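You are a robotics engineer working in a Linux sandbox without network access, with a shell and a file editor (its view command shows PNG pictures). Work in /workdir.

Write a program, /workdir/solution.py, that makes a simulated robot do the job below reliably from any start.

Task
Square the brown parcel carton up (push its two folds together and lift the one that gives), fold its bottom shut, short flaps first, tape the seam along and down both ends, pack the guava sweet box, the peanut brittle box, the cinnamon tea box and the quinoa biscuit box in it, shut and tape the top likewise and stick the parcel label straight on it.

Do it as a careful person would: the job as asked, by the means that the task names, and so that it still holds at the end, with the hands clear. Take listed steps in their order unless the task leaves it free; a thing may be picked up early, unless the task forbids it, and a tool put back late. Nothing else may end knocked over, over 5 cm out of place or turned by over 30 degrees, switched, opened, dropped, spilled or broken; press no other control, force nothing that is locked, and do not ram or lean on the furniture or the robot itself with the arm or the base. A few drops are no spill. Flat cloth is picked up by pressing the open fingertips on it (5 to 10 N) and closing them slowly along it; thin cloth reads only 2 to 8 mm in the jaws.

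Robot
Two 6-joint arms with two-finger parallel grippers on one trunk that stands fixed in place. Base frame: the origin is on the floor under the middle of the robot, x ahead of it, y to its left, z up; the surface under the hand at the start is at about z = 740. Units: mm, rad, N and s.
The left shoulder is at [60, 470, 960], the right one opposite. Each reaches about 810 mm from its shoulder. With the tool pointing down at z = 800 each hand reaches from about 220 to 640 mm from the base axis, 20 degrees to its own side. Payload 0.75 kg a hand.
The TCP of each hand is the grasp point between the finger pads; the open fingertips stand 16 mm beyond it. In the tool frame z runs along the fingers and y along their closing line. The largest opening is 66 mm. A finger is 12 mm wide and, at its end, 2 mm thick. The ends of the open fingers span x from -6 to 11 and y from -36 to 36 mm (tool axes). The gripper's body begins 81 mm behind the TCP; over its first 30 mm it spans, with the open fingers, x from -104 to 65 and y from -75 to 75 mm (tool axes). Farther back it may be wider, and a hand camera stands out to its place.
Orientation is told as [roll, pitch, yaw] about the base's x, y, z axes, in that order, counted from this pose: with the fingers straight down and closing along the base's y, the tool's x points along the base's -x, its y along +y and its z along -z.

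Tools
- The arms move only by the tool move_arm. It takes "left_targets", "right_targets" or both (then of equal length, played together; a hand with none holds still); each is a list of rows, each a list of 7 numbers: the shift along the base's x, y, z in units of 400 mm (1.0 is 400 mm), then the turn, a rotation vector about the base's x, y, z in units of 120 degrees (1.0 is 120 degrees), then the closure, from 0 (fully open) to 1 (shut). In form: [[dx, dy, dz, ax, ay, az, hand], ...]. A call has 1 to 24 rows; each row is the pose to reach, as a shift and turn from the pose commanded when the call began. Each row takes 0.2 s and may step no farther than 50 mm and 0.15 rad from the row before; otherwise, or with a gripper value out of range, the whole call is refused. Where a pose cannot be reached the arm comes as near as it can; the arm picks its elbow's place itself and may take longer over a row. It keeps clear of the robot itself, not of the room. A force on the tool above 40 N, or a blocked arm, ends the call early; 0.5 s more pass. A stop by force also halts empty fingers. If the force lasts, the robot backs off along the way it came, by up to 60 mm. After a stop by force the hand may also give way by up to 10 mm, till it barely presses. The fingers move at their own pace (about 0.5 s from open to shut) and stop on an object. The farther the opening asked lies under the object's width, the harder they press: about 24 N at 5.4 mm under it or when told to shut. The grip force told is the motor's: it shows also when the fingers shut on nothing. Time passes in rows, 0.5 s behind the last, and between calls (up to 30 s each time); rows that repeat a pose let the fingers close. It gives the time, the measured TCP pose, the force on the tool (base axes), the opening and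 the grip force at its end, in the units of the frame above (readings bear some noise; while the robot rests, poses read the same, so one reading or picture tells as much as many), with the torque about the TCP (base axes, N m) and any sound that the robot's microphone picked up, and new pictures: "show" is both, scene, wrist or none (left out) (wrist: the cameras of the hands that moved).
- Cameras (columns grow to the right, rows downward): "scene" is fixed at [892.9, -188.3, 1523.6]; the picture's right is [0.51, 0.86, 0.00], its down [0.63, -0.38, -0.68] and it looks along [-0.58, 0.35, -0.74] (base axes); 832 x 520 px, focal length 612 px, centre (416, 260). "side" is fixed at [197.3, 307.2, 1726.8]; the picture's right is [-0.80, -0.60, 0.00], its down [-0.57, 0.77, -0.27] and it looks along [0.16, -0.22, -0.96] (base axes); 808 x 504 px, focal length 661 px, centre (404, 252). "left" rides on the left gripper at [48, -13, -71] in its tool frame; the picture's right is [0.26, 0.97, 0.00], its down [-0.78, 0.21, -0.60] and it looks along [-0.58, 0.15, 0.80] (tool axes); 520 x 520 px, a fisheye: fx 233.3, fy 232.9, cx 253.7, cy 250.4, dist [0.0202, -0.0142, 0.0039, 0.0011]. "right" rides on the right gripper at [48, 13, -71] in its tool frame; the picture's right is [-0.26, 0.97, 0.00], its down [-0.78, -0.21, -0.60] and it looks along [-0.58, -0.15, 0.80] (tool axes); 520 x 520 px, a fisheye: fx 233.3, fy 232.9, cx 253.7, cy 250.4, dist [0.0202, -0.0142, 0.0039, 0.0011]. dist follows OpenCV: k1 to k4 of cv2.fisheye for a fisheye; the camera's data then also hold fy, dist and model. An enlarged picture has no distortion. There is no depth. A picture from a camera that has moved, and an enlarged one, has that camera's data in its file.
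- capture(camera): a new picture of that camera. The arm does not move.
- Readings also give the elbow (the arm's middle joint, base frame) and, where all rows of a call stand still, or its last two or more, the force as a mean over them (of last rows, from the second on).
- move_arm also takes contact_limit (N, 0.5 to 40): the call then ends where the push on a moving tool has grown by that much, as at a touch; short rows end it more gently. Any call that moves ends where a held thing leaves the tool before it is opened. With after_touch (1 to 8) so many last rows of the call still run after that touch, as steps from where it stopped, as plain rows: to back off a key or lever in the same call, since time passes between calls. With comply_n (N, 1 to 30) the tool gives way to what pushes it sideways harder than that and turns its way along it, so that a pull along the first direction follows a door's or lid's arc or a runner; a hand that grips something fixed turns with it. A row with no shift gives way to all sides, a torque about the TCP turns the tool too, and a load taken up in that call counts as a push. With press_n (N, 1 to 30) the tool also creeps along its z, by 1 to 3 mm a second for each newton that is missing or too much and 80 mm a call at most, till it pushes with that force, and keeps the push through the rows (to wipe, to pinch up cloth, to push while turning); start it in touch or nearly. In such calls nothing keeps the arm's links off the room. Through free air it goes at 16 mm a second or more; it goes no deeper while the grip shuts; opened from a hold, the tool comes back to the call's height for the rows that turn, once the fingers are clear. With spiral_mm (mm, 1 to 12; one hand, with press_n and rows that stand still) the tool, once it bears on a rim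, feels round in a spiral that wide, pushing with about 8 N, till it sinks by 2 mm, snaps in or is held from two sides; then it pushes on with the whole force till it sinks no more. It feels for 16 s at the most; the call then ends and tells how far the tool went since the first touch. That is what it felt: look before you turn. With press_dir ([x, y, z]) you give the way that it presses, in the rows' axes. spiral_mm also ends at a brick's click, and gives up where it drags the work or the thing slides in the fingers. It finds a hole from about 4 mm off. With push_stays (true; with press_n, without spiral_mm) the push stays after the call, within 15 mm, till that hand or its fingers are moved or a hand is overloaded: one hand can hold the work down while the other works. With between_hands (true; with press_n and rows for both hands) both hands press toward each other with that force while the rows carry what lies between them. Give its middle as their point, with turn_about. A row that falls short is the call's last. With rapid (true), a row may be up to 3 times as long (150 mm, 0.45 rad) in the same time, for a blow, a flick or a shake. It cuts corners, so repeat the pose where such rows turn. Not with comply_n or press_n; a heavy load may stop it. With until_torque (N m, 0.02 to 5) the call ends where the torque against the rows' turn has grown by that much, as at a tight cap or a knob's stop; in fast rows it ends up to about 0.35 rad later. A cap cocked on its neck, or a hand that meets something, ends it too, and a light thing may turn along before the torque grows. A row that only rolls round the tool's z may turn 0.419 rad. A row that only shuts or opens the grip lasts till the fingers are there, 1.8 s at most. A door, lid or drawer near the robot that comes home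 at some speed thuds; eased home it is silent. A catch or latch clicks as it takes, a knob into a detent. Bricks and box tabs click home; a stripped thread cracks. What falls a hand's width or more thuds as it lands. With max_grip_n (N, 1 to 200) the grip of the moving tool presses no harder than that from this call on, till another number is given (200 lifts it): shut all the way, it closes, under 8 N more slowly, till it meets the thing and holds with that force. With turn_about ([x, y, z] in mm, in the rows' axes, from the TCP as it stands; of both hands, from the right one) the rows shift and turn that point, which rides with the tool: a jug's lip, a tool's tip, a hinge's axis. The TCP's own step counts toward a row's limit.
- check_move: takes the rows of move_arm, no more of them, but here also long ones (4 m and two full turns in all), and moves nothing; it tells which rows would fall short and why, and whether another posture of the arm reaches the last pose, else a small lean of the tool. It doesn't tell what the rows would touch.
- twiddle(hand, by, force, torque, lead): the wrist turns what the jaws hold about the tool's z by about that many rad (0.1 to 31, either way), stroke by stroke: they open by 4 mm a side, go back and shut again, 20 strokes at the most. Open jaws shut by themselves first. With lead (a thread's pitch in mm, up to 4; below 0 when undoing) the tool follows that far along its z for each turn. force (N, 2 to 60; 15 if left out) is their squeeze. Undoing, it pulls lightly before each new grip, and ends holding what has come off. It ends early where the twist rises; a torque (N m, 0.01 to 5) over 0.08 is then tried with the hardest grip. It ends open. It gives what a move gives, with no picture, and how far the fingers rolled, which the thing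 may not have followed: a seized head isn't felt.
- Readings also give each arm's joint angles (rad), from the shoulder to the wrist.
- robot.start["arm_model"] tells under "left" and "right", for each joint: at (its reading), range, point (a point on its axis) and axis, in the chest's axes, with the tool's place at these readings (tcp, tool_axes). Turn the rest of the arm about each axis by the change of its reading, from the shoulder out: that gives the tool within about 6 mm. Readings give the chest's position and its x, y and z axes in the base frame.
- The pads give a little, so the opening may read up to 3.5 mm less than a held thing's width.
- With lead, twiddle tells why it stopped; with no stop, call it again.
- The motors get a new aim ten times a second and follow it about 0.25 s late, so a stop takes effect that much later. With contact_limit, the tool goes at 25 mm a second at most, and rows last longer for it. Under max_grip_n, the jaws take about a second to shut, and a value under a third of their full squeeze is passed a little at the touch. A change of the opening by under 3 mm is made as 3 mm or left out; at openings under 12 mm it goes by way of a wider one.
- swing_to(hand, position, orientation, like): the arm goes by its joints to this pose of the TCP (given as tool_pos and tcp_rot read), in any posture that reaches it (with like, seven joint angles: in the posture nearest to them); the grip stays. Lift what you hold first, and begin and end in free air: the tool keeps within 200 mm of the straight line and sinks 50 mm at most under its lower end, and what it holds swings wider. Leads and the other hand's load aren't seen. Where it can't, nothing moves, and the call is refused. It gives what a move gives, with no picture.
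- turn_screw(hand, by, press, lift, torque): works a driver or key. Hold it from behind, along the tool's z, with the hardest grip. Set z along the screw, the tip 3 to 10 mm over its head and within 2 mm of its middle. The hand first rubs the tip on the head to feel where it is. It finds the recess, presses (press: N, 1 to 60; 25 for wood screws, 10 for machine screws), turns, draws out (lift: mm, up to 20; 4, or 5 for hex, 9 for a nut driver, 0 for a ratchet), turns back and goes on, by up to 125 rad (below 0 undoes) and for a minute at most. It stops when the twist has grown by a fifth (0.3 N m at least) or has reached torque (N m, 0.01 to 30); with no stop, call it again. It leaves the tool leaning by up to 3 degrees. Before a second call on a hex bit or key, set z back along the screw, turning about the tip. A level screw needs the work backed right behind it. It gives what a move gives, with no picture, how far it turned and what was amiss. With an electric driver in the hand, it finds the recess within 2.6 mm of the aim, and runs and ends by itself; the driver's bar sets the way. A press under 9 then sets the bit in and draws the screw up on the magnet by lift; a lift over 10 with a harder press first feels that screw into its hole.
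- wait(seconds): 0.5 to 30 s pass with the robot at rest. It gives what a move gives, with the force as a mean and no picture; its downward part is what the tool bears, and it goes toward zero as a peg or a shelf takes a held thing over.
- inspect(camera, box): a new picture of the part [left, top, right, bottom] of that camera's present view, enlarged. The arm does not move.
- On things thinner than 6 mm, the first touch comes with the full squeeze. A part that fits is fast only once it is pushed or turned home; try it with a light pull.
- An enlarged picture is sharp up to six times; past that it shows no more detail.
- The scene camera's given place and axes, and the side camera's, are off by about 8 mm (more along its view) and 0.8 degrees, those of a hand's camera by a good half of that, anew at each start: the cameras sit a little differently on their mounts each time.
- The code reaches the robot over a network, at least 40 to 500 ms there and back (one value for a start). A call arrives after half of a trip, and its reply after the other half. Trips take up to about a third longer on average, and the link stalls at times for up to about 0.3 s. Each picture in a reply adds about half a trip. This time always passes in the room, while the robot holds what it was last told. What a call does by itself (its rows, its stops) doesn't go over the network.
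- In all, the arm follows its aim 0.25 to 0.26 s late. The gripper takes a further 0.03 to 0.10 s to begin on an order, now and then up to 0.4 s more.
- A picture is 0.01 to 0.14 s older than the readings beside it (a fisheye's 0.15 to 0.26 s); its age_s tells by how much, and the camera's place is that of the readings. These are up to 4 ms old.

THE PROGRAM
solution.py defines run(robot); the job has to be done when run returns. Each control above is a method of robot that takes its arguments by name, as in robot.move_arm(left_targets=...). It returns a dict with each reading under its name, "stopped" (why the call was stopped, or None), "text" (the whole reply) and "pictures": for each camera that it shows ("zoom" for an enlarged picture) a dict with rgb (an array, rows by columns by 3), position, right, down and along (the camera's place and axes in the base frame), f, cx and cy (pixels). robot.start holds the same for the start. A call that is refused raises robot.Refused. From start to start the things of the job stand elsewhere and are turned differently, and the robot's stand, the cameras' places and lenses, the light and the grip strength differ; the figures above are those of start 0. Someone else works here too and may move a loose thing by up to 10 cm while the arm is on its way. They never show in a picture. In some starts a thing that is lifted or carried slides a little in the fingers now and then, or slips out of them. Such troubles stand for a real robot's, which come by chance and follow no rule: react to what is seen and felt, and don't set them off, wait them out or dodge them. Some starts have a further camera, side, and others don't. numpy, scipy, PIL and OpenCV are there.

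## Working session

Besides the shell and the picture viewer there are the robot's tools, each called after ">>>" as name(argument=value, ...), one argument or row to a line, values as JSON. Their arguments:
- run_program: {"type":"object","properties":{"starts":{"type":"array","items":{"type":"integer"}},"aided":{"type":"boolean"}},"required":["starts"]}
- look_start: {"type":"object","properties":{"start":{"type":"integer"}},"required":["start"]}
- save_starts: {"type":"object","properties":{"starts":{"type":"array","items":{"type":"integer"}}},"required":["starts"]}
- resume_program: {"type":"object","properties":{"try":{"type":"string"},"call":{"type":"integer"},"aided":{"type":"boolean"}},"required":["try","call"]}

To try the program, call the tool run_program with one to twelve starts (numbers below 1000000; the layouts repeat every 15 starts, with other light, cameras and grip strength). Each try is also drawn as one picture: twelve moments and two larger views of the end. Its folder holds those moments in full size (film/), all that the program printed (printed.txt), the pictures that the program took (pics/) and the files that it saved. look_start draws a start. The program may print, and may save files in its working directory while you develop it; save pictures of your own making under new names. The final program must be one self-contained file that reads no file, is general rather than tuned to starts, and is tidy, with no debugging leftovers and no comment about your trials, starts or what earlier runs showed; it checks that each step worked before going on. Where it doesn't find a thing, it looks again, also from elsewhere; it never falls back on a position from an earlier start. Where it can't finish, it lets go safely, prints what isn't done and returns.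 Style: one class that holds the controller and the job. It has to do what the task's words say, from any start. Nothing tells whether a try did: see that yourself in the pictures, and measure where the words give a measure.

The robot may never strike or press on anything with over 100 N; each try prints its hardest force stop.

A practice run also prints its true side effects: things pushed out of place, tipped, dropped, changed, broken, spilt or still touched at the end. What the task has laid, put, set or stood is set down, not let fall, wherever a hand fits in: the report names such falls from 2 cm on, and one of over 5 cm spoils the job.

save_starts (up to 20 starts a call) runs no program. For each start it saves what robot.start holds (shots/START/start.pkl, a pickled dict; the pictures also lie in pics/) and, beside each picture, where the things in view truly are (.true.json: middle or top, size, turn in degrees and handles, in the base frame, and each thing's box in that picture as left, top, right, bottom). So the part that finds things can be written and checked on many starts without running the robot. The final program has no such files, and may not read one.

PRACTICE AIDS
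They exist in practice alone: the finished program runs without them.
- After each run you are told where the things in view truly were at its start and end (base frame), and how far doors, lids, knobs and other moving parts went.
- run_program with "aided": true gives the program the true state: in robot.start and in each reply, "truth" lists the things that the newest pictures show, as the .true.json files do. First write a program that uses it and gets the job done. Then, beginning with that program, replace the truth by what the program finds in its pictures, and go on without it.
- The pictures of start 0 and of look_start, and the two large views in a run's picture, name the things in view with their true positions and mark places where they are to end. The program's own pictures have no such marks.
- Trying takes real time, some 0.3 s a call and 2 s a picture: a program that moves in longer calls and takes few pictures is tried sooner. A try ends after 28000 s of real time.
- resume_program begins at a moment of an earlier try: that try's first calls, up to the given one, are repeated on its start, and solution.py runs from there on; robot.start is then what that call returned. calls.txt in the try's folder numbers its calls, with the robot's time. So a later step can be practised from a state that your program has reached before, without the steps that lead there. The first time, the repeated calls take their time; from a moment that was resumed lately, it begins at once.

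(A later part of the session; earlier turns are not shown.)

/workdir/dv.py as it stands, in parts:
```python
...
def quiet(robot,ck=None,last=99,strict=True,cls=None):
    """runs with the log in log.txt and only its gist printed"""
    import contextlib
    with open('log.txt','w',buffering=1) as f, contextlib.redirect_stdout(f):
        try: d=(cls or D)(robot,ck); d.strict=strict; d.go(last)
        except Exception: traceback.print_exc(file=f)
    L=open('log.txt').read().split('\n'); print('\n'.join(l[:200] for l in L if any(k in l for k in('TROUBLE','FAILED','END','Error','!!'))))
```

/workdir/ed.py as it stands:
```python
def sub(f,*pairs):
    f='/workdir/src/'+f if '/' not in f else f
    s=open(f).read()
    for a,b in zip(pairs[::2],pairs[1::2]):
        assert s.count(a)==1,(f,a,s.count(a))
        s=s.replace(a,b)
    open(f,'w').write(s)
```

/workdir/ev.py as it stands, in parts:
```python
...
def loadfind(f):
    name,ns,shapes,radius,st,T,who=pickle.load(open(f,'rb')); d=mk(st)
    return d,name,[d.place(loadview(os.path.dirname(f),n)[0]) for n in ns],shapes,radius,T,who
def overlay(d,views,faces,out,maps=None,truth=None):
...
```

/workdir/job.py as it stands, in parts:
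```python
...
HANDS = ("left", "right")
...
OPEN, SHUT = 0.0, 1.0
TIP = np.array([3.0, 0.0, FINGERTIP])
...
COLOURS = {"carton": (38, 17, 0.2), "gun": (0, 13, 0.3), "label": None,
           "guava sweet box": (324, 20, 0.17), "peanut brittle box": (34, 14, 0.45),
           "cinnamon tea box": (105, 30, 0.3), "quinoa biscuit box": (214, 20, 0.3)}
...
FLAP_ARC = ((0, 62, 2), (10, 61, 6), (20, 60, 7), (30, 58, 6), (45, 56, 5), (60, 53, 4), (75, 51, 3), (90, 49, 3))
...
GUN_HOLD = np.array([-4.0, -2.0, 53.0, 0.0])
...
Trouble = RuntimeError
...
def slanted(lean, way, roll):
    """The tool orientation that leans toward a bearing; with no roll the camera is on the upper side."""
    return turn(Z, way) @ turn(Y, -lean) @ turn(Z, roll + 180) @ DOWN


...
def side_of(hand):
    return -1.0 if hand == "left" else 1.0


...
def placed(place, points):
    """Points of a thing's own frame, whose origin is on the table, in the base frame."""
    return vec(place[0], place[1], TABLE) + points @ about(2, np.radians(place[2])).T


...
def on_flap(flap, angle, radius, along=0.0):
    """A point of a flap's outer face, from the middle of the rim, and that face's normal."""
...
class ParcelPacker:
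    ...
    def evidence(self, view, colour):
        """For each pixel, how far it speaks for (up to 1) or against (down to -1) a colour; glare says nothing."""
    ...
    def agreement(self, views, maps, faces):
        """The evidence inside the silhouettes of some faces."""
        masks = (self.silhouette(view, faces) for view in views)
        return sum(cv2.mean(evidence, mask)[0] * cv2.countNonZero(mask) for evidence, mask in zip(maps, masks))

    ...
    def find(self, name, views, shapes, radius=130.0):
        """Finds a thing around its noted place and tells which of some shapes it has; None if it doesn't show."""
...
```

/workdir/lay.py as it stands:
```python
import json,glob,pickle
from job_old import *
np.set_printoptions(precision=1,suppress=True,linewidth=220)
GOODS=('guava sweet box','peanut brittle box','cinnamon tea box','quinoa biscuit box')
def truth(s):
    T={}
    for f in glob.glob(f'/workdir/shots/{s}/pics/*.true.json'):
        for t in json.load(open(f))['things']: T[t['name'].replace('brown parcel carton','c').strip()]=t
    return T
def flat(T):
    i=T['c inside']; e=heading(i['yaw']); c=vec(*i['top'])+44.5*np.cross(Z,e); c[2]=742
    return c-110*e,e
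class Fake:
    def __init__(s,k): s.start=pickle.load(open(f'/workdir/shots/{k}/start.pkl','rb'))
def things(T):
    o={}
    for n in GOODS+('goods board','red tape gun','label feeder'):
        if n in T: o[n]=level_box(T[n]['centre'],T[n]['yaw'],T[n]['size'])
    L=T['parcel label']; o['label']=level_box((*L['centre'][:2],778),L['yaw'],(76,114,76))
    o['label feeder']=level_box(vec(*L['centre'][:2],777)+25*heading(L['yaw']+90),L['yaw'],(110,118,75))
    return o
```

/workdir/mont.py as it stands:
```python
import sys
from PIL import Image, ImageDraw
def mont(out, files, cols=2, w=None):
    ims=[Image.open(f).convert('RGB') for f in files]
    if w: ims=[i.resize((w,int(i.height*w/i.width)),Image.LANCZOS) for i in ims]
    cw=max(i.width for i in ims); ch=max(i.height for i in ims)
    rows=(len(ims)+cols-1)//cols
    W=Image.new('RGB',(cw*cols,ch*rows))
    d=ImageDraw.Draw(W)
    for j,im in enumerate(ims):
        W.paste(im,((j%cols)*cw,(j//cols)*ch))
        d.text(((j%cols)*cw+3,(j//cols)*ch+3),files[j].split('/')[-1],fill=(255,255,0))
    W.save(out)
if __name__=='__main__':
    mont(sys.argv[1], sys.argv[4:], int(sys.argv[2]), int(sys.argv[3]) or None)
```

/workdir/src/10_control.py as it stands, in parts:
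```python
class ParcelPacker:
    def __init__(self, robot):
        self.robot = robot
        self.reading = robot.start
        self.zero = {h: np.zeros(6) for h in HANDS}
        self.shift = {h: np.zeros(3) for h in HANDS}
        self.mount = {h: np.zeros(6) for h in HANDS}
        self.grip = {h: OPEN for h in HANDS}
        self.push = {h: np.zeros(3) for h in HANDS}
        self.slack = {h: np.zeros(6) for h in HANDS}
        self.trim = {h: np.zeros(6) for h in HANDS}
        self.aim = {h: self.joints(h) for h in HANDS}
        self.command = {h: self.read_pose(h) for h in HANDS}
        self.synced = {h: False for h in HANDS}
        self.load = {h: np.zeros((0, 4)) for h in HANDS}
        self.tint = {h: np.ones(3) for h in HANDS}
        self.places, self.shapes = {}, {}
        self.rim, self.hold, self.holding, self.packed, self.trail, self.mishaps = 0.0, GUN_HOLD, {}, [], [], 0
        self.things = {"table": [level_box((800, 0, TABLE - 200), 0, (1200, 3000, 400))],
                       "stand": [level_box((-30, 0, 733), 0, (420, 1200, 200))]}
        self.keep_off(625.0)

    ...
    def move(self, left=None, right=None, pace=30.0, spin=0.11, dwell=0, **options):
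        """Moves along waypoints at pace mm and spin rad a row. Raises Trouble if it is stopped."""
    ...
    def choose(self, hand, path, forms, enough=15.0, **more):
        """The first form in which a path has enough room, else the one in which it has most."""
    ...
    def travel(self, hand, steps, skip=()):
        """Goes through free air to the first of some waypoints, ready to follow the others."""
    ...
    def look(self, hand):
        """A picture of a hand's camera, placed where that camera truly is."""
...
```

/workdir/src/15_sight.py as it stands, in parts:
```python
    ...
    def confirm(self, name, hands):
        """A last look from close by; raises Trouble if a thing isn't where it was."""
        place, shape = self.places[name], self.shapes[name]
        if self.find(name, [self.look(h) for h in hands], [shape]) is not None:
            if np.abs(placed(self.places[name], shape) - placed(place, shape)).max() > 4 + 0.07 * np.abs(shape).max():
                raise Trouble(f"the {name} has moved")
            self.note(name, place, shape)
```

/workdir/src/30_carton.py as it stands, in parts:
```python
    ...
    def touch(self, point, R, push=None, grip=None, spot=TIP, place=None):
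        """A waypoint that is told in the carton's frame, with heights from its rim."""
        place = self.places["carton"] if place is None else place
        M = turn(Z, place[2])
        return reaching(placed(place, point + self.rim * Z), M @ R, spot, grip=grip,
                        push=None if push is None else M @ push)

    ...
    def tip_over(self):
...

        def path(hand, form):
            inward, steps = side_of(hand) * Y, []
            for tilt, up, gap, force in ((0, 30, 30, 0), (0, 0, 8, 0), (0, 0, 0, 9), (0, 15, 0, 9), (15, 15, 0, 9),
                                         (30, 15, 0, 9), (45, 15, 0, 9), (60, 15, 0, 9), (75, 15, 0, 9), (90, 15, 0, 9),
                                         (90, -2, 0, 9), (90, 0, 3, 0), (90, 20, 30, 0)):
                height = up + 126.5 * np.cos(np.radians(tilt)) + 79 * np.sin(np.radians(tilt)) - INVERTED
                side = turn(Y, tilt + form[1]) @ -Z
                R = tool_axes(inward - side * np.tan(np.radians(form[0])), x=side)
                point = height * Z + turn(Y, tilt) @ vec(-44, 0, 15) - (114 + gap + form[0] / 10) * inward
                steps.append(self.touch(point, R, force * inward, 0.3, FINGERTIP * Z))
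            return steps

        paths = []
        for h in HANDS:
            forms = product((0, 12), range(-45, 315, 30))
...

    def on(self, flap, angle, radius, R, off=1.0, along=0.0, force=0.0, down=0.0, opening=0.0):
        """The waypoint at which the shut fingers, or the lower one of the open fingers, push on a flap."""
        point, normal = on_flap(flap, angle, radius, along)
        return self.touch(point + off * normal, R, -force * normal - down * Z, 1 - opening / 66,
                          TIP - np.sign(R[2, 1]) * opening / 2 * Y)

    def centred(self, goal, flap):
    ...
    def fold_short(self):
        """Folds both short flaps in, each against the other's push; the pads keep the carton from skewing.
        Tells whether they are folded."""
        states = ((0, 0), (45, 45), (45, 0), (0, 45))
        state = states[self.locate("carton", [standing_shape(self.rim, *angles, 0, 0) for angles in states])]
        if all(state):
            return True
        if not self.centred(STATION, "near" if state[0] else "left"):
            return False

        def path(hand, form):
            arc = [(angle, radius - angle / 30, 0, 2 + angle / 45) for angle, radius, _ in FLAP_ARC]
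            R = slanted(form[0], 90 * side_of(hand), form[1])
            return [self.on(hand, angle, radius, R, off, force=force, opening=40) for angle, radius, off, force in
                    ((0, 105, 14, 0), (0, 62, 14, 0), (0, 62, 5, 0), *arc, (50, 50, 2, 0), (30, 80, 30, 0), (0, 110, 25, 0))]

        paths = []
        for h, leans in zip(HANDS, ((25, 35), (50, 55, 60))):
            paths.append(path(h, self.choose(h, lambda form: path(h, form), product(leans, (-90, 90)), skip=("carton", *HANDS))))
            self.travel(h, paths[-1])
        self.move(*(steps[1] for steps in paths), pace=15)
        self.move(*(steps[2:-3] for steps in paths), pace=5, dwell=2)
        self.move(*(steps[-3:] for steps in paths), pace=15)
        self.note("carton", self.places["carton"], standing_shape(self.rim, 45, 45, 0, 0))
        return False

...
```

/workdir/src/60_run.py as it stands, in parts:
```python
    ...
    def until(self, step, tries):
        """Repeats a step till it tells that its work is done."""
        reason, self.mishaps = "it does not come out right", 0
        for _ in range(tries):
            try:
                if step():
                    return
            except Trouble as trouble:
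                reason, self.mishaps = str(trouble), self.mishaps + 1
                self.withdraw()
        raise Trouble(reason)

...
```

>>> resume_program(
  try="064_start4",
  call=101,
  aided=true,
)

```text
start 4: the program ran to its end; ended at 291 s after 34 calls; force stops 0; side effects: none; picture: runs/067_start4/film.png
truly, at the start (base frame, mm): guava sweet box middle [361.0, -20.0, 768.0], turned -84.0 degrees; brown parcel carton inside top [444.0, 338.0, 818.0], turned -109.0 degrees; peanut brittle box middle [372.0, -132.0, 766.0], turned -84.0 degrees; cinnamon tea box middle [446.0, -12.0, 769.0], turned -84.0 degrees; quinoa biscuit box middle [457.0, -123.0, 767.0], turned -84.0 degrees; parcel label middle [576.0, 3.0, 815.0], turned -82.0 degrees; brown parcel carton left bottom flap middle [417.0, 384.0, 748.0], turned to 0.0 degrees (shut 90.0, open 0.0); brown parcel carton front bottom flap middle [402.0, 352.0, 742.0], turned to 0.0 degrees (shut 90.0, open 0.0); brown parcel carton left wall middle [497.0, 356.0, 748.0], turned to 2.0 degrees (shut 90.0, open 0.0); brown parcel carton left top flap middle [578.0, 328.0, 748.0], turned to 0.0 degrees (shut 90.0, open 0.0); brown parcel carton front top flap middle [570.0, 294.0, 742.0], turned to 0.0 degrees (shut 90.0, open 0.0); red tape gun middle [501.0, 618.0, 769.0], turned 3.0 degrees; brown parcel carton back bottom flap middle [353.0, 210.0, 751.0], turned to 0.0 degrees (shut 90.0, open 0.0); brown parcel carton back wall middle [437.0, 181.0, 751.0], turned to 178.0 degrees (shut 90.0, open 0.0); goods board middle [409.0, -72.0, 744.0], turned -84.0 degrees; brown parcel carton right bottom flap middle [345.0, 176.0, 744.0], turned to -0.0 degrees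 (shut 90.0, open 0.0)
truly, at the end (base frame, mm): brown parcel carton middle [342.0, 273.0, 866.0], turned -100.0 degrees; guava sweet box middle [361.0, -20.0, 768.0], turned -84.0 degrees; brown parcel carton inside top [417.0, 260.0, 911.0], turned -100.0 degrees; peanut brittle box middle [372.0, -132.0, 766.0], turned -84.0 degrees; cinnamon tea box middle [446.0, -12.0, 769.0], turned -84.0 degrees; quinoa biscuit box middle [457.0, -123.0, 767.0], turned -84.0 degrees; parcel label middle [576.0, 3.0, 815.0], turned -82.0 degrees; brown parcel carton right bottom flap middle [404.0, 175.0, 938.0], turned to 50.0 degrees (shut 90.0, open 0.0); brown parcel carton left bottom flap middle [430.0, 339.0, 939.0], turned to 48.5 degrees (shut 90.0, open 0.0); brown parcel carton right wall middle [398.0, 147.0, 866.0], turned to 87.8 degrees (shut 90.0, open 0.0); brown parcel carton left wall middle [436.0, 367.0, 866.0], turned to 87.8 degrees (shut 90.0, open 0.0); brown parcel carton front bottom flap middle [342.0, 273.0, 955.0], turned to 0.0 degrees (shut 90.0, open 0.0); brown parcel carton back bottom flap middle [492.0, 241.0, 955.0], turned to -0.5 degrees (shut 90.0, open 0.0); brown parcel carton back wall middle [492.0, 241.0, 866.0], turned to 92.2 degrees (shut 90.0, open 0.0); brown parcel carton right top flap middle [398.0, 147.0, 782.0], turned to -0.0 degrees (shut 90.0, open 0.0); brown parcel carton left top flap middle [436.0, 367.0, 782.0], turned to 0.0 degrees (shut 90.0, open 0.0)
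truly, parts that move: brown parcel carton left bottom flap turns from 90 (shut) to 0 (open) degrees: 0 at the start, 0 to 93.9 on the way, 48.5 at the end; brown parcel carton front bottom flap turns from 90 (shut) to 0 (open) degrees: 0 at the start, 0 to 0 on the way, 0 at the end; brown parcel carton left wall turns from 90 (shut) to 0 (open) degrees: 2 at the start, 2 to 88.1 on the way, 87.8 at the end; brown parcel carton left top flap turns from 90 (shut) to 0 (open) degrees: 0 at the start, 0 to 0 on the way, 0 at the end; brown parcel carton front top flap turns from 90 (shut) to 0 (open) degrees: 0 at the start, 0 to 0.4 on the way, 0.4 at the end; brown parcel carton back bottom flap turns from 90 (shut) to 0 (open) degrees: 0 at the start, -0.5 to 0 on the way, -0.5 at the end; brown parcel carton back wall turns from 90 (shut) to 0 (open) degrees: 178 at the start, 91.9 to 178 on the way, 92.2 at the end; brown parcel carton right bottom flap turns from 90 (shut) to 0 (open) degrees: -0 at the start, -0 to 97 on the way, 50 at the end
resume /workdir/runs/064_start4/s03_101.ck
 105   loca carton 0 [419.  257.8 -12. ] moved [-0.5 -0.5  0.5] err [ 4.5  1.3 -0.1] q68 s98 wall 85/85 b:0,-0,0,-0 t:?,-0,0,?
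0 40.0
0 35.22994806557495
 111 a [414.5 256.5 -12. ] wall 85/85 b:0,-0,0,-0 t:0,-0,?,?  l [  3.5 130.   57.3] r [   4.9 -126.1   58.3]
 113 b2 [414.5 256.5 -12. ] wall 85/85 b:0,-0,0,-0 t:0,-0,?,?  l [  4.2 121.6  58.4] r [   4.4 -116.7   58.7]
 115 b3 [414.5 256.9 -12. ] wall 85/85 b:2,2,0,-0 t:0,-0,?,?  l [  3.9 114.7  58.5] r [   4.5 -113.8   59.1]
 117 b4 [416.8 256.  -10.4] wall 88/88 b:7,10,0,-0 t:0,-0,?,?  l [  4.6 107.4  57.2] r [   1.4 -103.    56.5]
 119 b5 [417.1 256.7 -10.2] wall 88/88 b:14,18,0,-0 t:0,-0,?,?  l [  4.5 101.2  53.2] r [  1.9 -94.5  53.9]
 121 b6 [417.1 256.7 -10.2] wall 88/88 b:23,27,0,-0 t:0,-0,?,?  l [ 4.2 93.3 47. ] r [  3.9 -85.9  48.2]
 123 b7 [417.1 256.7 -10.2] wall 88/88 b:40,41,0,-0 t:0,-0,?,?  l [ 3.8 79.4 38.8] r [  4.4 -75.1  41.5]
 125 b8 [417.1 256.7 -10.2] wall 88/88 b:60,56,0,-0 t:0,-0,?,?  l [ 3.6 68.4 26. ] r [  4.4 -67.1  30.6]
 127 b9 [417.  256.7 -10.3] wall 88/88 b:77,73,0,-0 t:0,-0,?,?  l [ 4.1 65.7 12.6] r [  3.3 -63.6  15.9]
 129 b10 [417.  256.8 -10.3] wall 88/88 b:94,97,0,-0 t:0,-0,?,?  l [ 3.5 67.  -0.3] r [ -0.6 -65.   -2.7]
 131 b11 [417.  257.   -9.8] wall 88/88 b:49,52,0,-0 t:0,-0,?,?  l [ 5.  76.9 31.7] r [ -3.1 -74.2  28.8]
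 133 b12 [417.  257.   -9.8] wall 88/88 b:48,50,0,-0 t:0,-0,?,?  l [ 5.5 99.5 81.6] r [ -4.  -97.3  80.9]
 135 b13 [417.  257.   -9.8] wall 88/88 b:48,50,0,-0 t:0,-0,?,?  l [  8.  140.4 107.5] r [  -4.7 -136.5  104.1]
```

```bash
cd /workdir; cat > t24.py <<'E'
from ev import *
outs=[]
for i,f in enumerate(sys.argv[1:]):
    d,name,views,shapes,radius,T,who=loadfind(f); old=d.places[name].copy()
    maps=[d.evidence(v,COLOURS[name]) for v in views]
    ParcelPacker.find(d,name,views,shapes,radius)
    overlay(d,views,placed(d.places[name],d.shapes[name]),f'v/o{i}.png',maps,placed(old,shapes[0])); outs.append(f'v/o{i}.png')
    print(old,d.places[name],d.agreement(views,maps,placed(old,shapes[0])),d.agreement(views,maps,placed(d.places[name],shapes[0])))
os.system('python3 mont.py v/m.png 1 1000 '+' '.join(outs))
E
python3 t24.py runs/064_start8/find0082ca.pkl runs/064_start13/find0065ca.pkl
```

```text
[421.8 180.5 -24.6] [408.8 207.5 -32. ] 31000.607216359018 31702.46282896068
[432.3 125.7 -26.6] [431.3 130.4 -30.1] 26162.42269792965 26815.961858787316
```

View /workdir/v/m.png

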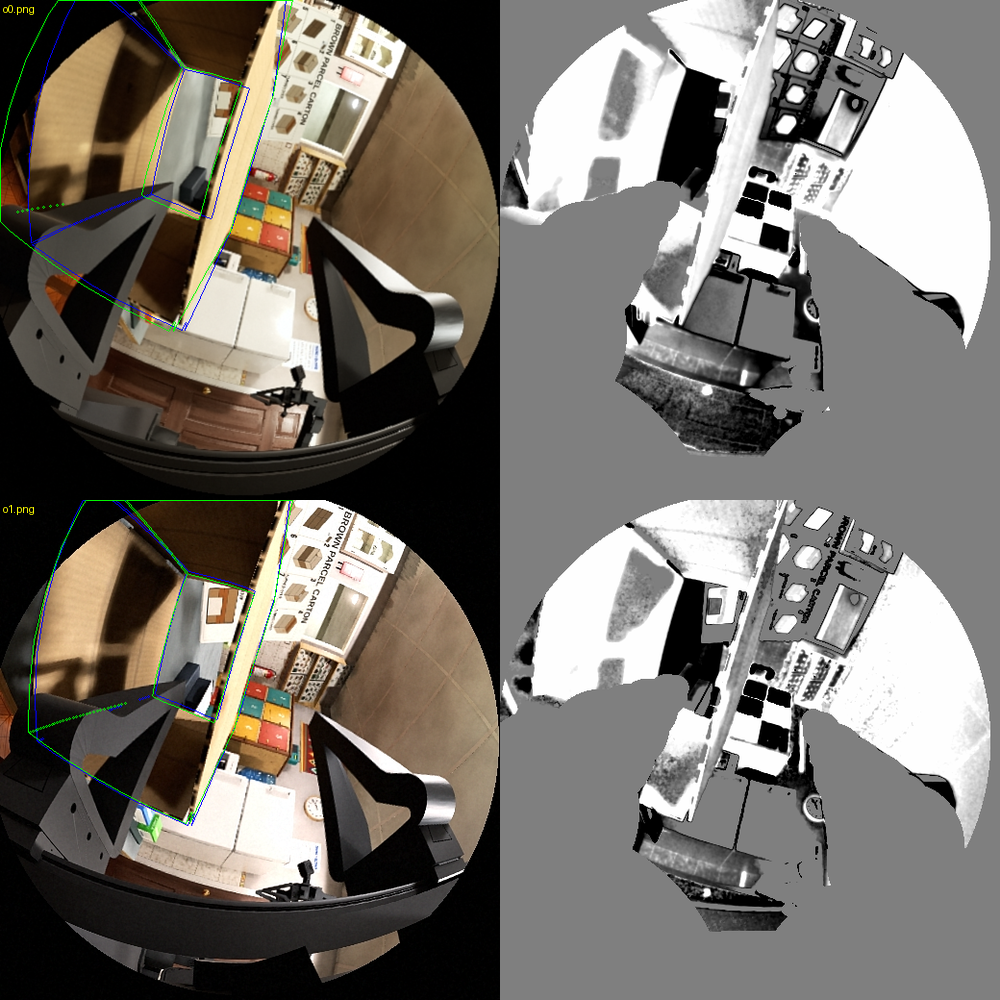

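```bash
cd /workdir; python3 - <<'E'
from ed import sub
sub('30_carton.py','''    def on(self, flap, angle, radius, R, off=1.0, along=0.0, force=0.0, down=0.0, opening=0.0):
        """The waypoint at which the shut fingers, or the lower one of the open fingers, push on a flap."""
        point, normal = on_flap(flap, angle, radius, along)
        return self.touch(point + off * normal, R, -force * normal - down * Z, 1 - opening / 66,
                          TIP - np.sign(R[2, 1]) * opening / 2 * Y)
''','''    def on(self, flap, angle, radius, R, off=1.0, along=0.0, force=0.0, down=0.0, grip=SHUT):
        """The waypoint at which the fingertips push on a flap."""
        point, normal = on_flap(flap, angle, radius, along)
        return self.touch(point + off * normal, R, -force * normal - down * Z, grip)
''','''
        def path(hand, form):
            arc = [(angle, radius - angle / 30, 0, 2 + angle / 45) for angle, radius, _ in FLAP_ARC]
            R = slanted(form[0], 90 * side_of(hand), form[1])
            return [self.on(hand, angle, radius, R, off, force=force, opening=40) for angle, radius, off, force in
                    ((0, 105, 14, 0), (0, 62, 14, 0), (0, 62, 5, 0), *arc, (50, 50, 2, 0), (30, 80, 30, 0), (0, 110, 25, 0))]

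        paths = []
        for h, leans in zip(HANDS, ((25, 35), (50, 55, 60))):
            paths.append(path(h, self.choose(h, lambda form: path(h, form), product(leans, (-90, 90)), skip=("carton", *HANDS))))
            self.travel(h, paths[-1])
        self.move(*(steps[1] for steps in paths), pace=15)
        self.move(*(steps[2:-3] for steps in paths), pace=5, dwell=2)
''','''        arc = [(angle, radius - angle / 30, 1, 2 + angle / 45) for angle, radius, _ in FLAP_ARC]
        arc = [(0, 62, 25, 0), (0, 62, 5, 0), *arc, (50, 50, 2, 0), (30, 80, 30, 0), (0, 110, 25, 0)]
        paths = [[self.on(h, angle, radius, slanted(max(80 - angle, 60), 90 * side_of(h), 0), off, force=force, grip=0.15)
                  for angle, radius, off, force in arc] for h in HANDS]
        for h, steps in zip(HANDS, paths):
            self.travel(h, steps)
        self.move(*(steps[1:3] for steps in paths), pace=5, dwell=1)
        self.move(*(steps[3:-3] for steps in paths), pace=5, spin=0.06, dwell=2)
''','''"""Folds both short flaps in, each against the other's push; the pads keep the carton from skewing.
        Tells whether they are folded."""''','''"""Folds both short flaps in, each against the other's push; spread fingertips keep the carton from skewing.
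        Tells whether they are folded."""''')
sub('15_sight.py','''        place, shape = self.places[name], self.shapes[name]
        if self.find(name, [self.look(h) for h in hands], [shape]) is not None:
            if np.abs(placed(self.places[name], shape) - placed(place, shape)).max() > 4 + 0.07 * np.abs(shape).max():
                raise Trouble(f"the {name} has moved")
''','''        place, shape, views = self.places[name], self.shapes[name], [self.look(h) for h in hands]
        if self.find(name, views, [shape]) is not None:
            maps = [self.evidence(view, COLOURS[name]) for view in views]
            before, now = placed(place, shape), placed(self.places[name], shape)
            if (np.abs(now - before).max() > 4 + 0.07 * np.abs(shape).max()
                    and self.agreement(views, maps, before) < 0.93 * self.agreement(views, maps, now)):
                raise Trouble(f"the {name} has moved")
''')
sub('60_run.py','''        reason, self.mishaps = "it does not come out right", 0
        for _ in range(tries):
            try:
                if step():
                    return
            except Trouble as trouble:
                reason, self.mishaps = str(trouble), self.mishaps + 1
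''','''        reason, mishaps = "it does not come out right", 0
        while tries > 0 and mishaps < 5:
            try:
                if step():
                    return
                tries -= 1
            except Trouble as trouble:
                reason, mishaps = str(trouble), mishaps + 1
''')
sub('10_control.py','''self.rim, self.hold, self.holding, self.packed, self.trail, self.mishaps = 0.0, GUN_HOLD, {}, [], [], 0''','''self.rim, self.hold, self.holding, self.packed, self.trail = 0.0, GUN_HOLD, {}, [], []''')
E
cat > solution.py <<'E'
import sys; sys.path.insert(0,'/workdir')
from dv import *
def run(robot): quiet(robot,last=10)
E
LAST=8 bash dryall.sh 1 3 9 14
```

```text
 1:8 3:8 9:8 14:8
background left put_back 1511  min -37 in  9
background left take_gun 1258  min -37 in  9
background left travel 629  min -37 in  9
peanut brittle box right both min 7 in  14
peanut brittle box right feel_table min 1 in  9 14
peanut brittle box right settle min 7 in  14
```

>>> run_program(
  starts=[5,6,8,10],
  aided=true,
)

```text
start 5: the program ran to its end; ended at 393 s after 180 calls; force stops 0; side effects: parcel back bottom is still touched; picture: runs/068_start5/film.png
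truly, at the start (base frame, mm): guava sweet box middle [405.0, -127.0, 768.0], turned 81.0 degrees; brown parcel carton inside top [388.0, 371.0, 818.0], turned -73.0 degrees; peanut brittle box middle [423.0, -16.0, 766.0], turned 81.0 degrees; cinnamon tea box middle [320.0, -113.0, 769.0], turned 81.0 degrees; quinoa biscuit box middle [338.0, -3.0, 767.0], turned 81.0 degrees; parcel label middle [544.0, 32.0, 815.0], turned -77.0 degrees; goods board middle [371.0, -65.0, 744.0], turned 81.0 degrees; brown parcel carton right bottom flap middle [404.0, 183.0, 744.0], turned to -0.0 degrees (shut 90.0, open 0.0); brown parcel carton back bottom flap middle [390.0, 215.0, 751.0], turned to 0.0 degrees (shut 90.0, open 0.0); brown parcel carton left bottom flap middle [339.0, 393.0, 748.0], turned to 0.0 degrees (shut 90.0, open 0.0); brown parcel carton front bottom flap middle [345.0, 358.0, 742.0], turned to 0.0 degrees (shut 90.0, open 0.0); label feeder middle [569.0, 38.0, 777.0], turned -77.0 degrees; brown parcel carton left wall middle [420.0, 418.0, 748.0], turned to 2.0 degrees (shut 90.0, open 0.0); brown parcel carton right wall middle [485.0, 208.0, 744.0], turned to 2.0 degrees (shut 90.0, open 0.0); brown parcel carton back wall middle [475.0, 241.0, 751.0], turned to 178.0 degrees (shut 90.0, open 0.0); brown parcel carton left top flap middle [501.0, 443.0, 748.0], turned to 0.0 degrees (shut 90.0, open 0.0)
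truly, at the end (base frame, mm): brown parcel carton middle [389.0, 228.0, 866.0], turned -71.0 degrees; guava sweet box middle [405.0, -127.0, 768.0], turned 81.0 degrees; brown parcel carton inside top [461.0, 253.0, 911.0], turned -71.0 degrees; peanut brittle box middle [423.0, -16.0, 766.0], turned 81.0 degrees; cinnamon tea box middle [320.0, -113.0, 769.0], turned 81.0 degrees; quinoa biscuit box middle [338.0, -3.0, 767.0], turned 81.0 degrees; parcel label middle [544.0, 32.0, 815.0], turned -77.0 degrees; brown parcel carton front bottom flap middle [389.0, 228.0, 955.0], turned to 1.3 degrees (shut 90.0, open 0.0); brown parcel carton right bottom flap middle [488.0, 180.0, 924.0], turned to 73.6 degrees (shut 90.0, open 0.0); brown parcel carton back bottom flap middle [534.0, 273.0, 955.0], turned to 2.6 degrees (shut 90.0, open 0.0); brown parcel carton left bottom flap middle [436.0, 321.0, 924.0], turned to 73.6 degrees (shut 90.0, open 0.0); brown parcel carton front top flap middle [390.0, 228.0, 778.0], turned to 1.6 degrees (shut 90.0, open 0.0); brown parcel carton back wall middle [535.0, 274.0, 866.0], turned to 92.0 degrees (shut 90.0, open 0.0); brown parcel carton right wall middle [499.0, 145.0, 866.0], turned to 88.0 degrees (shut 90.0, open 0.0); brown parcel carton left wall middle [425.0, 356.0, 866.0], turned to 88.0 degrees (shut 90.0, open 0.0); brown parcel carton right top flap middle [499.0, 145.0, 782.0], turned to 0.0 degrees (shut 90.0, open 0.0)
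truly, parts that move: brown parcel carton right bottom flap turns from 90 (shut) to 0 (open) degrees: -0 at the start, -0 to 140.1 on the way, 73.6 at the end; brown parcel carton back bottom flap turns from 90 (shut) to 0 (open) degrees: 0 at the start, -5.4 to 2.6 on the way, 2.6 at the end; brown parcel carton left bottom flap turns from 90 (shut) to 0 (open) degrees: 0 at the start, -1.3 to 140.6 on the way, 73.6 at the end; brown parcel carton front bottom flap turns from 90 (shut) to 0 (open) degrees: 0 at the start, -0.1 to 8.9 on the way, 1.3 at the end; brown parcel carton left wall turns from 90 (shut) to 0 (open) degrees: 2 at the start, 2 to 135 on the way, 88 at the end; brown parcel carton right wall turns from 90 (shut) to 0 (open) degrees: 2 at the start, 2 to 135 on the way, 88 at the end; brown parcel carton back wall turns from 90 (shut) to 0 (open) degrees: 178 at the start, 45 to 178 on the way, 92 at the end; brown parcel carton left top flap turns from 90 (shut) to 0 (open) degrees: 0 at the start, 0 to 0 on the way, 0 at the end
 180 TROUBLE a long flap is jammed [('fold_long', 1211), ('push_flap', 1186)]
 180 FAILED fold the bottom's long flaps 
 180 END stage 6 t=393

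start 6: the program ran to its end; ended at 76 s after 34 calls; force stops 0; side effects: none; picture: runs/068_start6/film.png
truly, at the start (base frame, mm): brown parcel carton middle [367.0, 319.0, 742.0], turned -59.0 degrees; guava sweet box middle [309.0, -248.0, 768.0], turned 11.0 degrees; brown parcel carton inside top [329.0, 295.0, 818.0], turned -59.0 degrees; peanut brittle box middle [419.0, -227.0, 766.0], turned 11.0 degrees; cinnamon tea box middle [293.0, -163.0, 769.0], turned 11.0 degrees; quinoa biscuit box middle [403.0, -142.0, 767.0], turned 11.0 degrees; parcel label middle [529.0, -78.0, 815.0], turned -90.0 degrees; brown parcel carton left wall middle [349.0, 349.0, 748.0], turned to 2.0 degrees (shut 90.0, open 0.0); brown parcel carton left top flap middle [421.0, 393.0, 748.0], turned to 0.0 degrees (shut 90.0, open 0.0); brown parcel carton front top flap middle [443.0, 365.0, 742.0], turned to 0.0 degrees (shut 90.0, open 0.0); brown parcel carton left bottom flap middle [276.0, 305.0, 748.0], turned to 0.0 degrees (shut 90.0, open 0.0); brown parcel carton front bottom flap middle [291.0, 272.0, 742.0], turned to 0.0 degrees (shut 90.0, open 0.0); brown parcel carton back wall middle [445.0, 191.0, 751.0], turned to 178.0 degrees (shut 90.0, open 0.0); brown parcel carton back top flap middle [521.0, 237.0, 751.0], turned to 0.0 degrees (shut 90.0, open 0.0); brown parcel carton back bottom flap middle [369.0, 144.0, 751.0], turned to 0.0 degrees (shut 90.0, open 0.0); red tape gun middle [465.0, 584.0, 769.0], turned 3.0 degrees
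truly, at the end (base frame, mm): brown parcel carton middle [367.0, 319.0, 742.0], turned -59.0 degrees; guava sweet box middle [309.0, -248.0, 768.0], turned 11.0 degrees; brown parcel carton inside top [329.0, 295.0, 818.0], turned -59.0 degrees; peanut brittle box middle [419.0, -227.0, 766.0], turned 11.0 degrees; cinnamon tea box middle [293.0, -163.0, 769.0], turned 11.0 degrees; quinoa biscuit box middle [403.0, -142.0, 767.0], turned 11.0 degrees; parcel label middle [529.0, -78.0, 815.0], turned -90.0 degrees; brown parcel carton back bottom flap middle [369.0, 144.0, 751.0], turned to 0.0 degrees (shut 90.0, open 0.0); brown parcel carton back wall middle [445.0, 191.0, 751.0], turned to 178.0 degrees (shut 90.0, open 0.0); brown parcel carton left wall middle [349.0, 349.0, 748.0], turned to 2.0 degrees (shut 90.0, open 0.0); brown parcel carton left bottom flap middle [276.0, 305.0, 748.0], turned to 0.0 degrees (shut 90.0, open 0.0); brown parcel carton front bottom flap middle [291.0, 272.0, 742.0], turned to 0.0 degrees (shut 90.0, open 0.0); brown parcel carton left top flap middle [421.0, 393.0, 748.0], turned to 0.0 degrees (shut 90.0, open 0.0); brown parcel carton front top flap middle [443.0, 365.0, 742.0], turned to 0.0 degrees (shut 90.0, open 0.0); brown parcel carton back top flap middle [521.0, 237.0, 751.0], turned to 0.0 degrees (shut 90.0, open 0.0); label feeder middle [555.0, -78.0, 777.0], turned -90.0 degrees
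truly, parts that move: brown parcel carton left wall turns from 90 (shut) to 0 (open) degrees: 2 at the start, 2 to 2 on the way, 2 at the end; brown parcel carton left top flap turns from 90 (shut) to 0 (open) degrees: 0 at the start, 0 to 0 on the way, 0 at the end; brown parcel carton front top flap turns from 90 (shut) to 0 (open) degrees: 0 at the start, 0 to 0 on the way, 0 at the end; brown parcel carton left bottom flap turns from 90 (shut) to 0 (open) degrees: 0 at the start, 0 to 0 on the way, 0 at the end; brown parcel carton front bottom flap turns from 90 (shut) to 0 (open) degrees: 0 at the start, 0 to 0 on the way, 0 at the end; brown parcel carton back wall turns from 90 (shut) to 0 (open) degrees: 178 at the start, 178 to 178 on the way, 178 at the end; brown parcel carton back top flap turns from 90 (shut) to 0 (open) degrees: 0 at the start, 0 to 0 on the way, 0 at the end; brown parcel carton back bottom flap turns from 90 (shut) to 0 (open) degrees: 0 at the start, 0 to 0 on the way, 0 at the end
  34 TROUBLE the left hand has no room for its next move [('square', 961), ('slide', 82), ('slide', 983)]
  34 FAILED square the carton 
  34 END stage 1 t=75

start 8: the program ran to its end; ended at 404 s after 166 calls; force stops 0; side effects: parcel back bottom is still touched; picture: runs/068_start8/film.png
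truly, at the start (base frame, mm): brown parcel carton middle [523.0, 269.0, 742.0], turned -120.0 degrees; guava sweet box middle [429.0, -81.0, 768.0], turned -111.0 degrees; brown parcel carton inside top [484.0, 291.0, 818.0], turned -120.0 degrees; peanut brittle box middle [389.0, -186.0, 766.0], turned -111.0 degrees; cinnamon tea box middle [509.0, -112.0, 769.0], turned -111.0 degrees; quinoa biscuit box middle [469.0, -217.0, 767.0], turned -111.0 degrees; parcel label middle [646.0, -82.0, 815.0], turned -88.0 degrees; brown parcel carton back bottom flap middle [371.0, 183.0, 751.0], turned to 0.0 degrees (shut 90.0, open 0.0); brown parcel carton right bottom flap middle [357.0, 151.0, 744.0], turned to -0.0 degrees (shut 90.0, open 0.0); brown parcel carton back wall middle [448.0, 139.0, 751.0], turned to 178.0 degrees (shut 90.0, open 0.0); brown parcel carton right wall middle [431.0, 108.0, 744.0], turned to 2.0 degrees (shut 90.0, open 0.0); brown parcel carton front bottom flap middle [446.0, 313.0, 742.0], turned to 0.0 degrees (shut 90.0, open 0.0); goods board middle [449.0, -149.0, 744.0], turned -111.0 degrees; brown parcel carton left bottom flap middle [466.0, 342.0, 748.0], turned to 0.0 degrees (shut 90.0, open 0.0); brown parcel carton back top flap middle [526.0, 95.0, 751.0], turned to 0.0 degrees (shut 90.0, open 0.0); brown parcel carton left wall middle [540.0, 299.0, 748.0], turned to 2.0 degrees (shut 90.0, open 0.0)
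truly, at the end (base frame, mm): brown parcel carton middle [383.0, 222.0, 866.0], turned -72.0 degrees; guava sweet box middle [429.0, -81.0, 768.0], turned -111.0 degrees; brown parcel carton inside top [456.0, 246.0, 911.0], turned -72.0 degrees; peanut brittle box middle [389.0, -186.0, 766.0], turned -111.0 degrees; cinnamon tea box middle [509.0, -112.0, 769.0], turned -111.0 degrees; quinoa biscuit box middle [469.0, -217.0, 767.0], turned -111.0 degrees; parcel label middle [646.0, -82.0, 815.0], turned -88.0 degrees; brown parcel carton front bottom flap middle [384.0, 222.0, 955.0], turned to 1.3 degrees (shut 90.0, open 0.0); brown parcel carton right bottom flap middle [482.0, 172.0, 923.0], turned to 75.0 degrees (shut 90.0, open 0.0); brown parcel carton back bottom flap middle [530.0, 264.0, 955.0], turned to 1.8 degrees (shut 90.0, open 0.0); brown parcel carton left bottom flap middle [432.0, 314.0, 923.0], turned to 74.6 degrees (shut 90.0, open 0.0); brown parcel carton front top flap middle [384.0, 222.0, 778.0], turned to 1.5 degrees (shut 90.0, open 0.0); brown parcel carton back wall middle [531.0, 265.0, 866.0], turned to 92.3 degrees (shut 90.0, open 0.0); brown parcel carton right wall middle [492.0, 137.0, 866.0], turned to 87.7 degrees (shut 90.0, open 0.0); brown parcel carton left wall middle [422.0, 349.0, 866.0], turned to 87.7 degrees (shut 90.0, open 0.0); brown parcel carton right top flap middle [492.0, 137.0, 782.0], turned to -0.0 degrees (shut 90.0, open 0.0)
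truly, parts that move: brown parcel carton back bottom flap turns from 90 (shut) to 0 (open) degrees: 0 at the start, -5.9 to 1.8 on the way, 1.8 at the end; brown parcel carton right bottom flap turns from 90 (shut) to 0 (open) degrees: -0 at the start, -0 to 141.1 on the way, 75 at the end; brown parcel carton back wall turns from 90 (shut) to 0 (open) degrees: 178 at the start, 45 to 178 on the way, 92.3 at the end; brown parcel carton right wall turns from 90 (shut) to 0 (open) degrees: 2 at the start, 2 to 135 on the way, 87.7 at the end; brown parcel carton front bottom flap turns from 90 (shut) to 0 (open) degrees: 0 at the start, 0 to 12.1 on the way, 1.3 at the end; brown parcel carton left bottom flap turns from 90 (shut) to 0 (open) degrees: 0 at the start, 0 to 140.6 on the way, 74.6 at the end; brown parcel carton back top flap turns from 90 (shut) to 0 (open) degrees: 0 at the start, 0 to 4.4 on the way, 1.5 at the end; brown parcel carton left wall turns from 90 (shut) to 0 (open) degrees: 2 at the start, 2 to 135 on the way, 87.7 at the end
 166 TROUBLE a long flap is jammed [('fold_long', 1211), ('push_flap', 1186)]
 166 FAILED fold the bottom's long flaps 
 166 END stage 6 t=404

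start 10: the program ran to its end; ended at 335 s after 154 calls; force stops 0; side effects: parcel back bottom is still touched; picture: runs/068_start10/film.png
truly, at the start (base frame, mm): guava sweet box middle [415.0, -50.0, 768.0], turned -85.0 degrees; brown parcel carton inside top [499.0, 308.0, 818.0], turned -96.0 degrees; peanut brittle box middle [425.0, -162.0, 766.0], turned -85.0 degrees; cinnamon tea box middle [501.0, -43.0, 769.0], turned -85.0 degrees; quinoa biscuit box middle [510.0, -154.0, 767.0], turned -85.0 degrees; parcel label middle [624.0, -91.0, 815.0], turned -74.0 degrees; brown parcel carton front bottom flap middle [455.0, 313.0, 742.0], turned to 0.0 degrees (shut 90.0, open 0.0); brown parcel carton left bottom flap middle [462.0, 347.0, 748.0], turned to 0.0 degrees (shut 90.0, open 0.0); brown parcel carton back bottom flap middle [439.0, 163.0, 751.0], turned to 0.0 degrees (shut 90.0, open 0.0); brown parcel carton right bottom flap middle [440.0, 128.0, 744.0], turned to -0.0 degrees (shut 90.0, open 0.0); brown parcel carton left wall middle [547.0, 338.0, 748.0], turned to 2.0 degrees (shut 90.0, open 0.0); brown parcel carton back wall middle [528.0, 154.0, 751.0], turned to 178.0 degrees (shut 90.0, open 0.0); brown parcel carton right wall middle [524.0, 119.0, 744.0], turned to 2.0 degrees (shut 90.0, open 0.0); brown parcel carton left top flap middle [631.0, 330.0, 748.0], turned to 0.0 degrees (shut 90.0, open 0.0); brown parcel carton front top flap middle [631.0, 294.0, 742.0], turned to 0.0 degrees (shut 90.0, open 0.0); brown parcel carton back top flap middle [616.0, 145.0, 751.0], turned to 0.0 degrees (shut 90.0, open 0.0)
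truly, at the end (base frame, mm): brown parcel carton middle [393.0, 233.0, 866.0], turned -70.0 degrees; guava sweet box middle [415.0, -50.0, 768.0], turned -85.0 degrees; brown parcel carton inside top [465.0, 260.0, 911.0], turned -70.0 degrees; peanut brittle box middle [425.0, -162.0, 766.0], turned -85.0 degrees; cinnamon tea box middle [501.0, -43.0, 769.0], turned -85.0 degrees; quinoa biscuit box middle [510.0, -154.0, 767.0], turned -85.0 degrees; parcel label middle [624.0, -91.0, 815.0], turned -74.0 degrees; brown parcel carton front bottom flap middle [393.0, 233.0, 955.0], turned to 1.3 degrees (shut 90.0, open 0.0); brown parcel carton right bottom flap middle [493.0, 187.0, 924.0], turned to 73.3 degrees (shut 90.0, open 0.0); brown parcel carton back bottom flap middle [539.0, 282.0, 955.0], turned to -1.5 degrees (shut 90.0, open 0.0); brown parcel carton left bottom flap middle [438.0, 328.0, 924.0], turned to 73.5 degrees (shut 90.0, open 0.0); brown parcel carton back wall middle [538.0, 282.0, 866.0], turned to 91.9 degrees (shut 90.0, open 0.0); brown parcel carton front top flap middle [393.0, 233.0, 778.0], turned to 0.8 degrees (shut 90.0, open 0.0); brown parcel carton right wall middle [504.0, 153.0, 866.0], turned to 88.1 degrees (shut 90.0, open 0.0); brown parcel carton left wall middle [427.0, 362.0, 866.0], turned to 88.1 degrees (shut 90.0, open 0.0); brown parcel carton right top flap middle [504.0, 153.0, 782.0], turned to 0.0 degrees (shut 90.0, open 0.0)
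truly, parts that move: brown parcel carton front bottom flap turns from 90 (shut) to 0 (open) degrees: 0 at the start, 0 to 11.6 on the way, 1.3 at the end; brown parcel carton left bottom flap turns from 90 (shut) to 0 (open) degrees: 0 at the start, 0 to 139.9 on the way, 73.5 at the end; brown parcel carton back bottom flap turns from 90 (shut) to 0 (open) degrees: 0 at the start, -7 to 2.8 on the way, -1.5 at the end; brown parcel carton right bottom flap turns from 90 (shut) to 0 (open) degrees: -0 at the start, -0.1 to 139.9 on the way, 73.3 at the end; brown parcel carton left wall turns from 90 (shut) to 0 (open) degrees: 2 at the start, 2 to 135 on the way, 88.1 at the end; brown parcel carton back wall turns from 90 (shut) to 0 (open) degrees: 178 at the start, 45 to 178 on the way, 91.9 at the end; brown parcel carton right wall turns from 90 (shut) to 0 (open) degrees: 2 at the start, 2 to 135 on the way, 88.1 at the end; brown parcel carton left top flap turns from 90 (shut) to 0 (open) degrees: 0 at the start, 0 to 0 on the way, -0 at the end
 154 TROUBLE a long flap is jammed [('fold_long', 1211), ('push_flap', 1186)]
 154 FAILED fold the bottom's long flaps 
 154 END stage 6 t=334
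```

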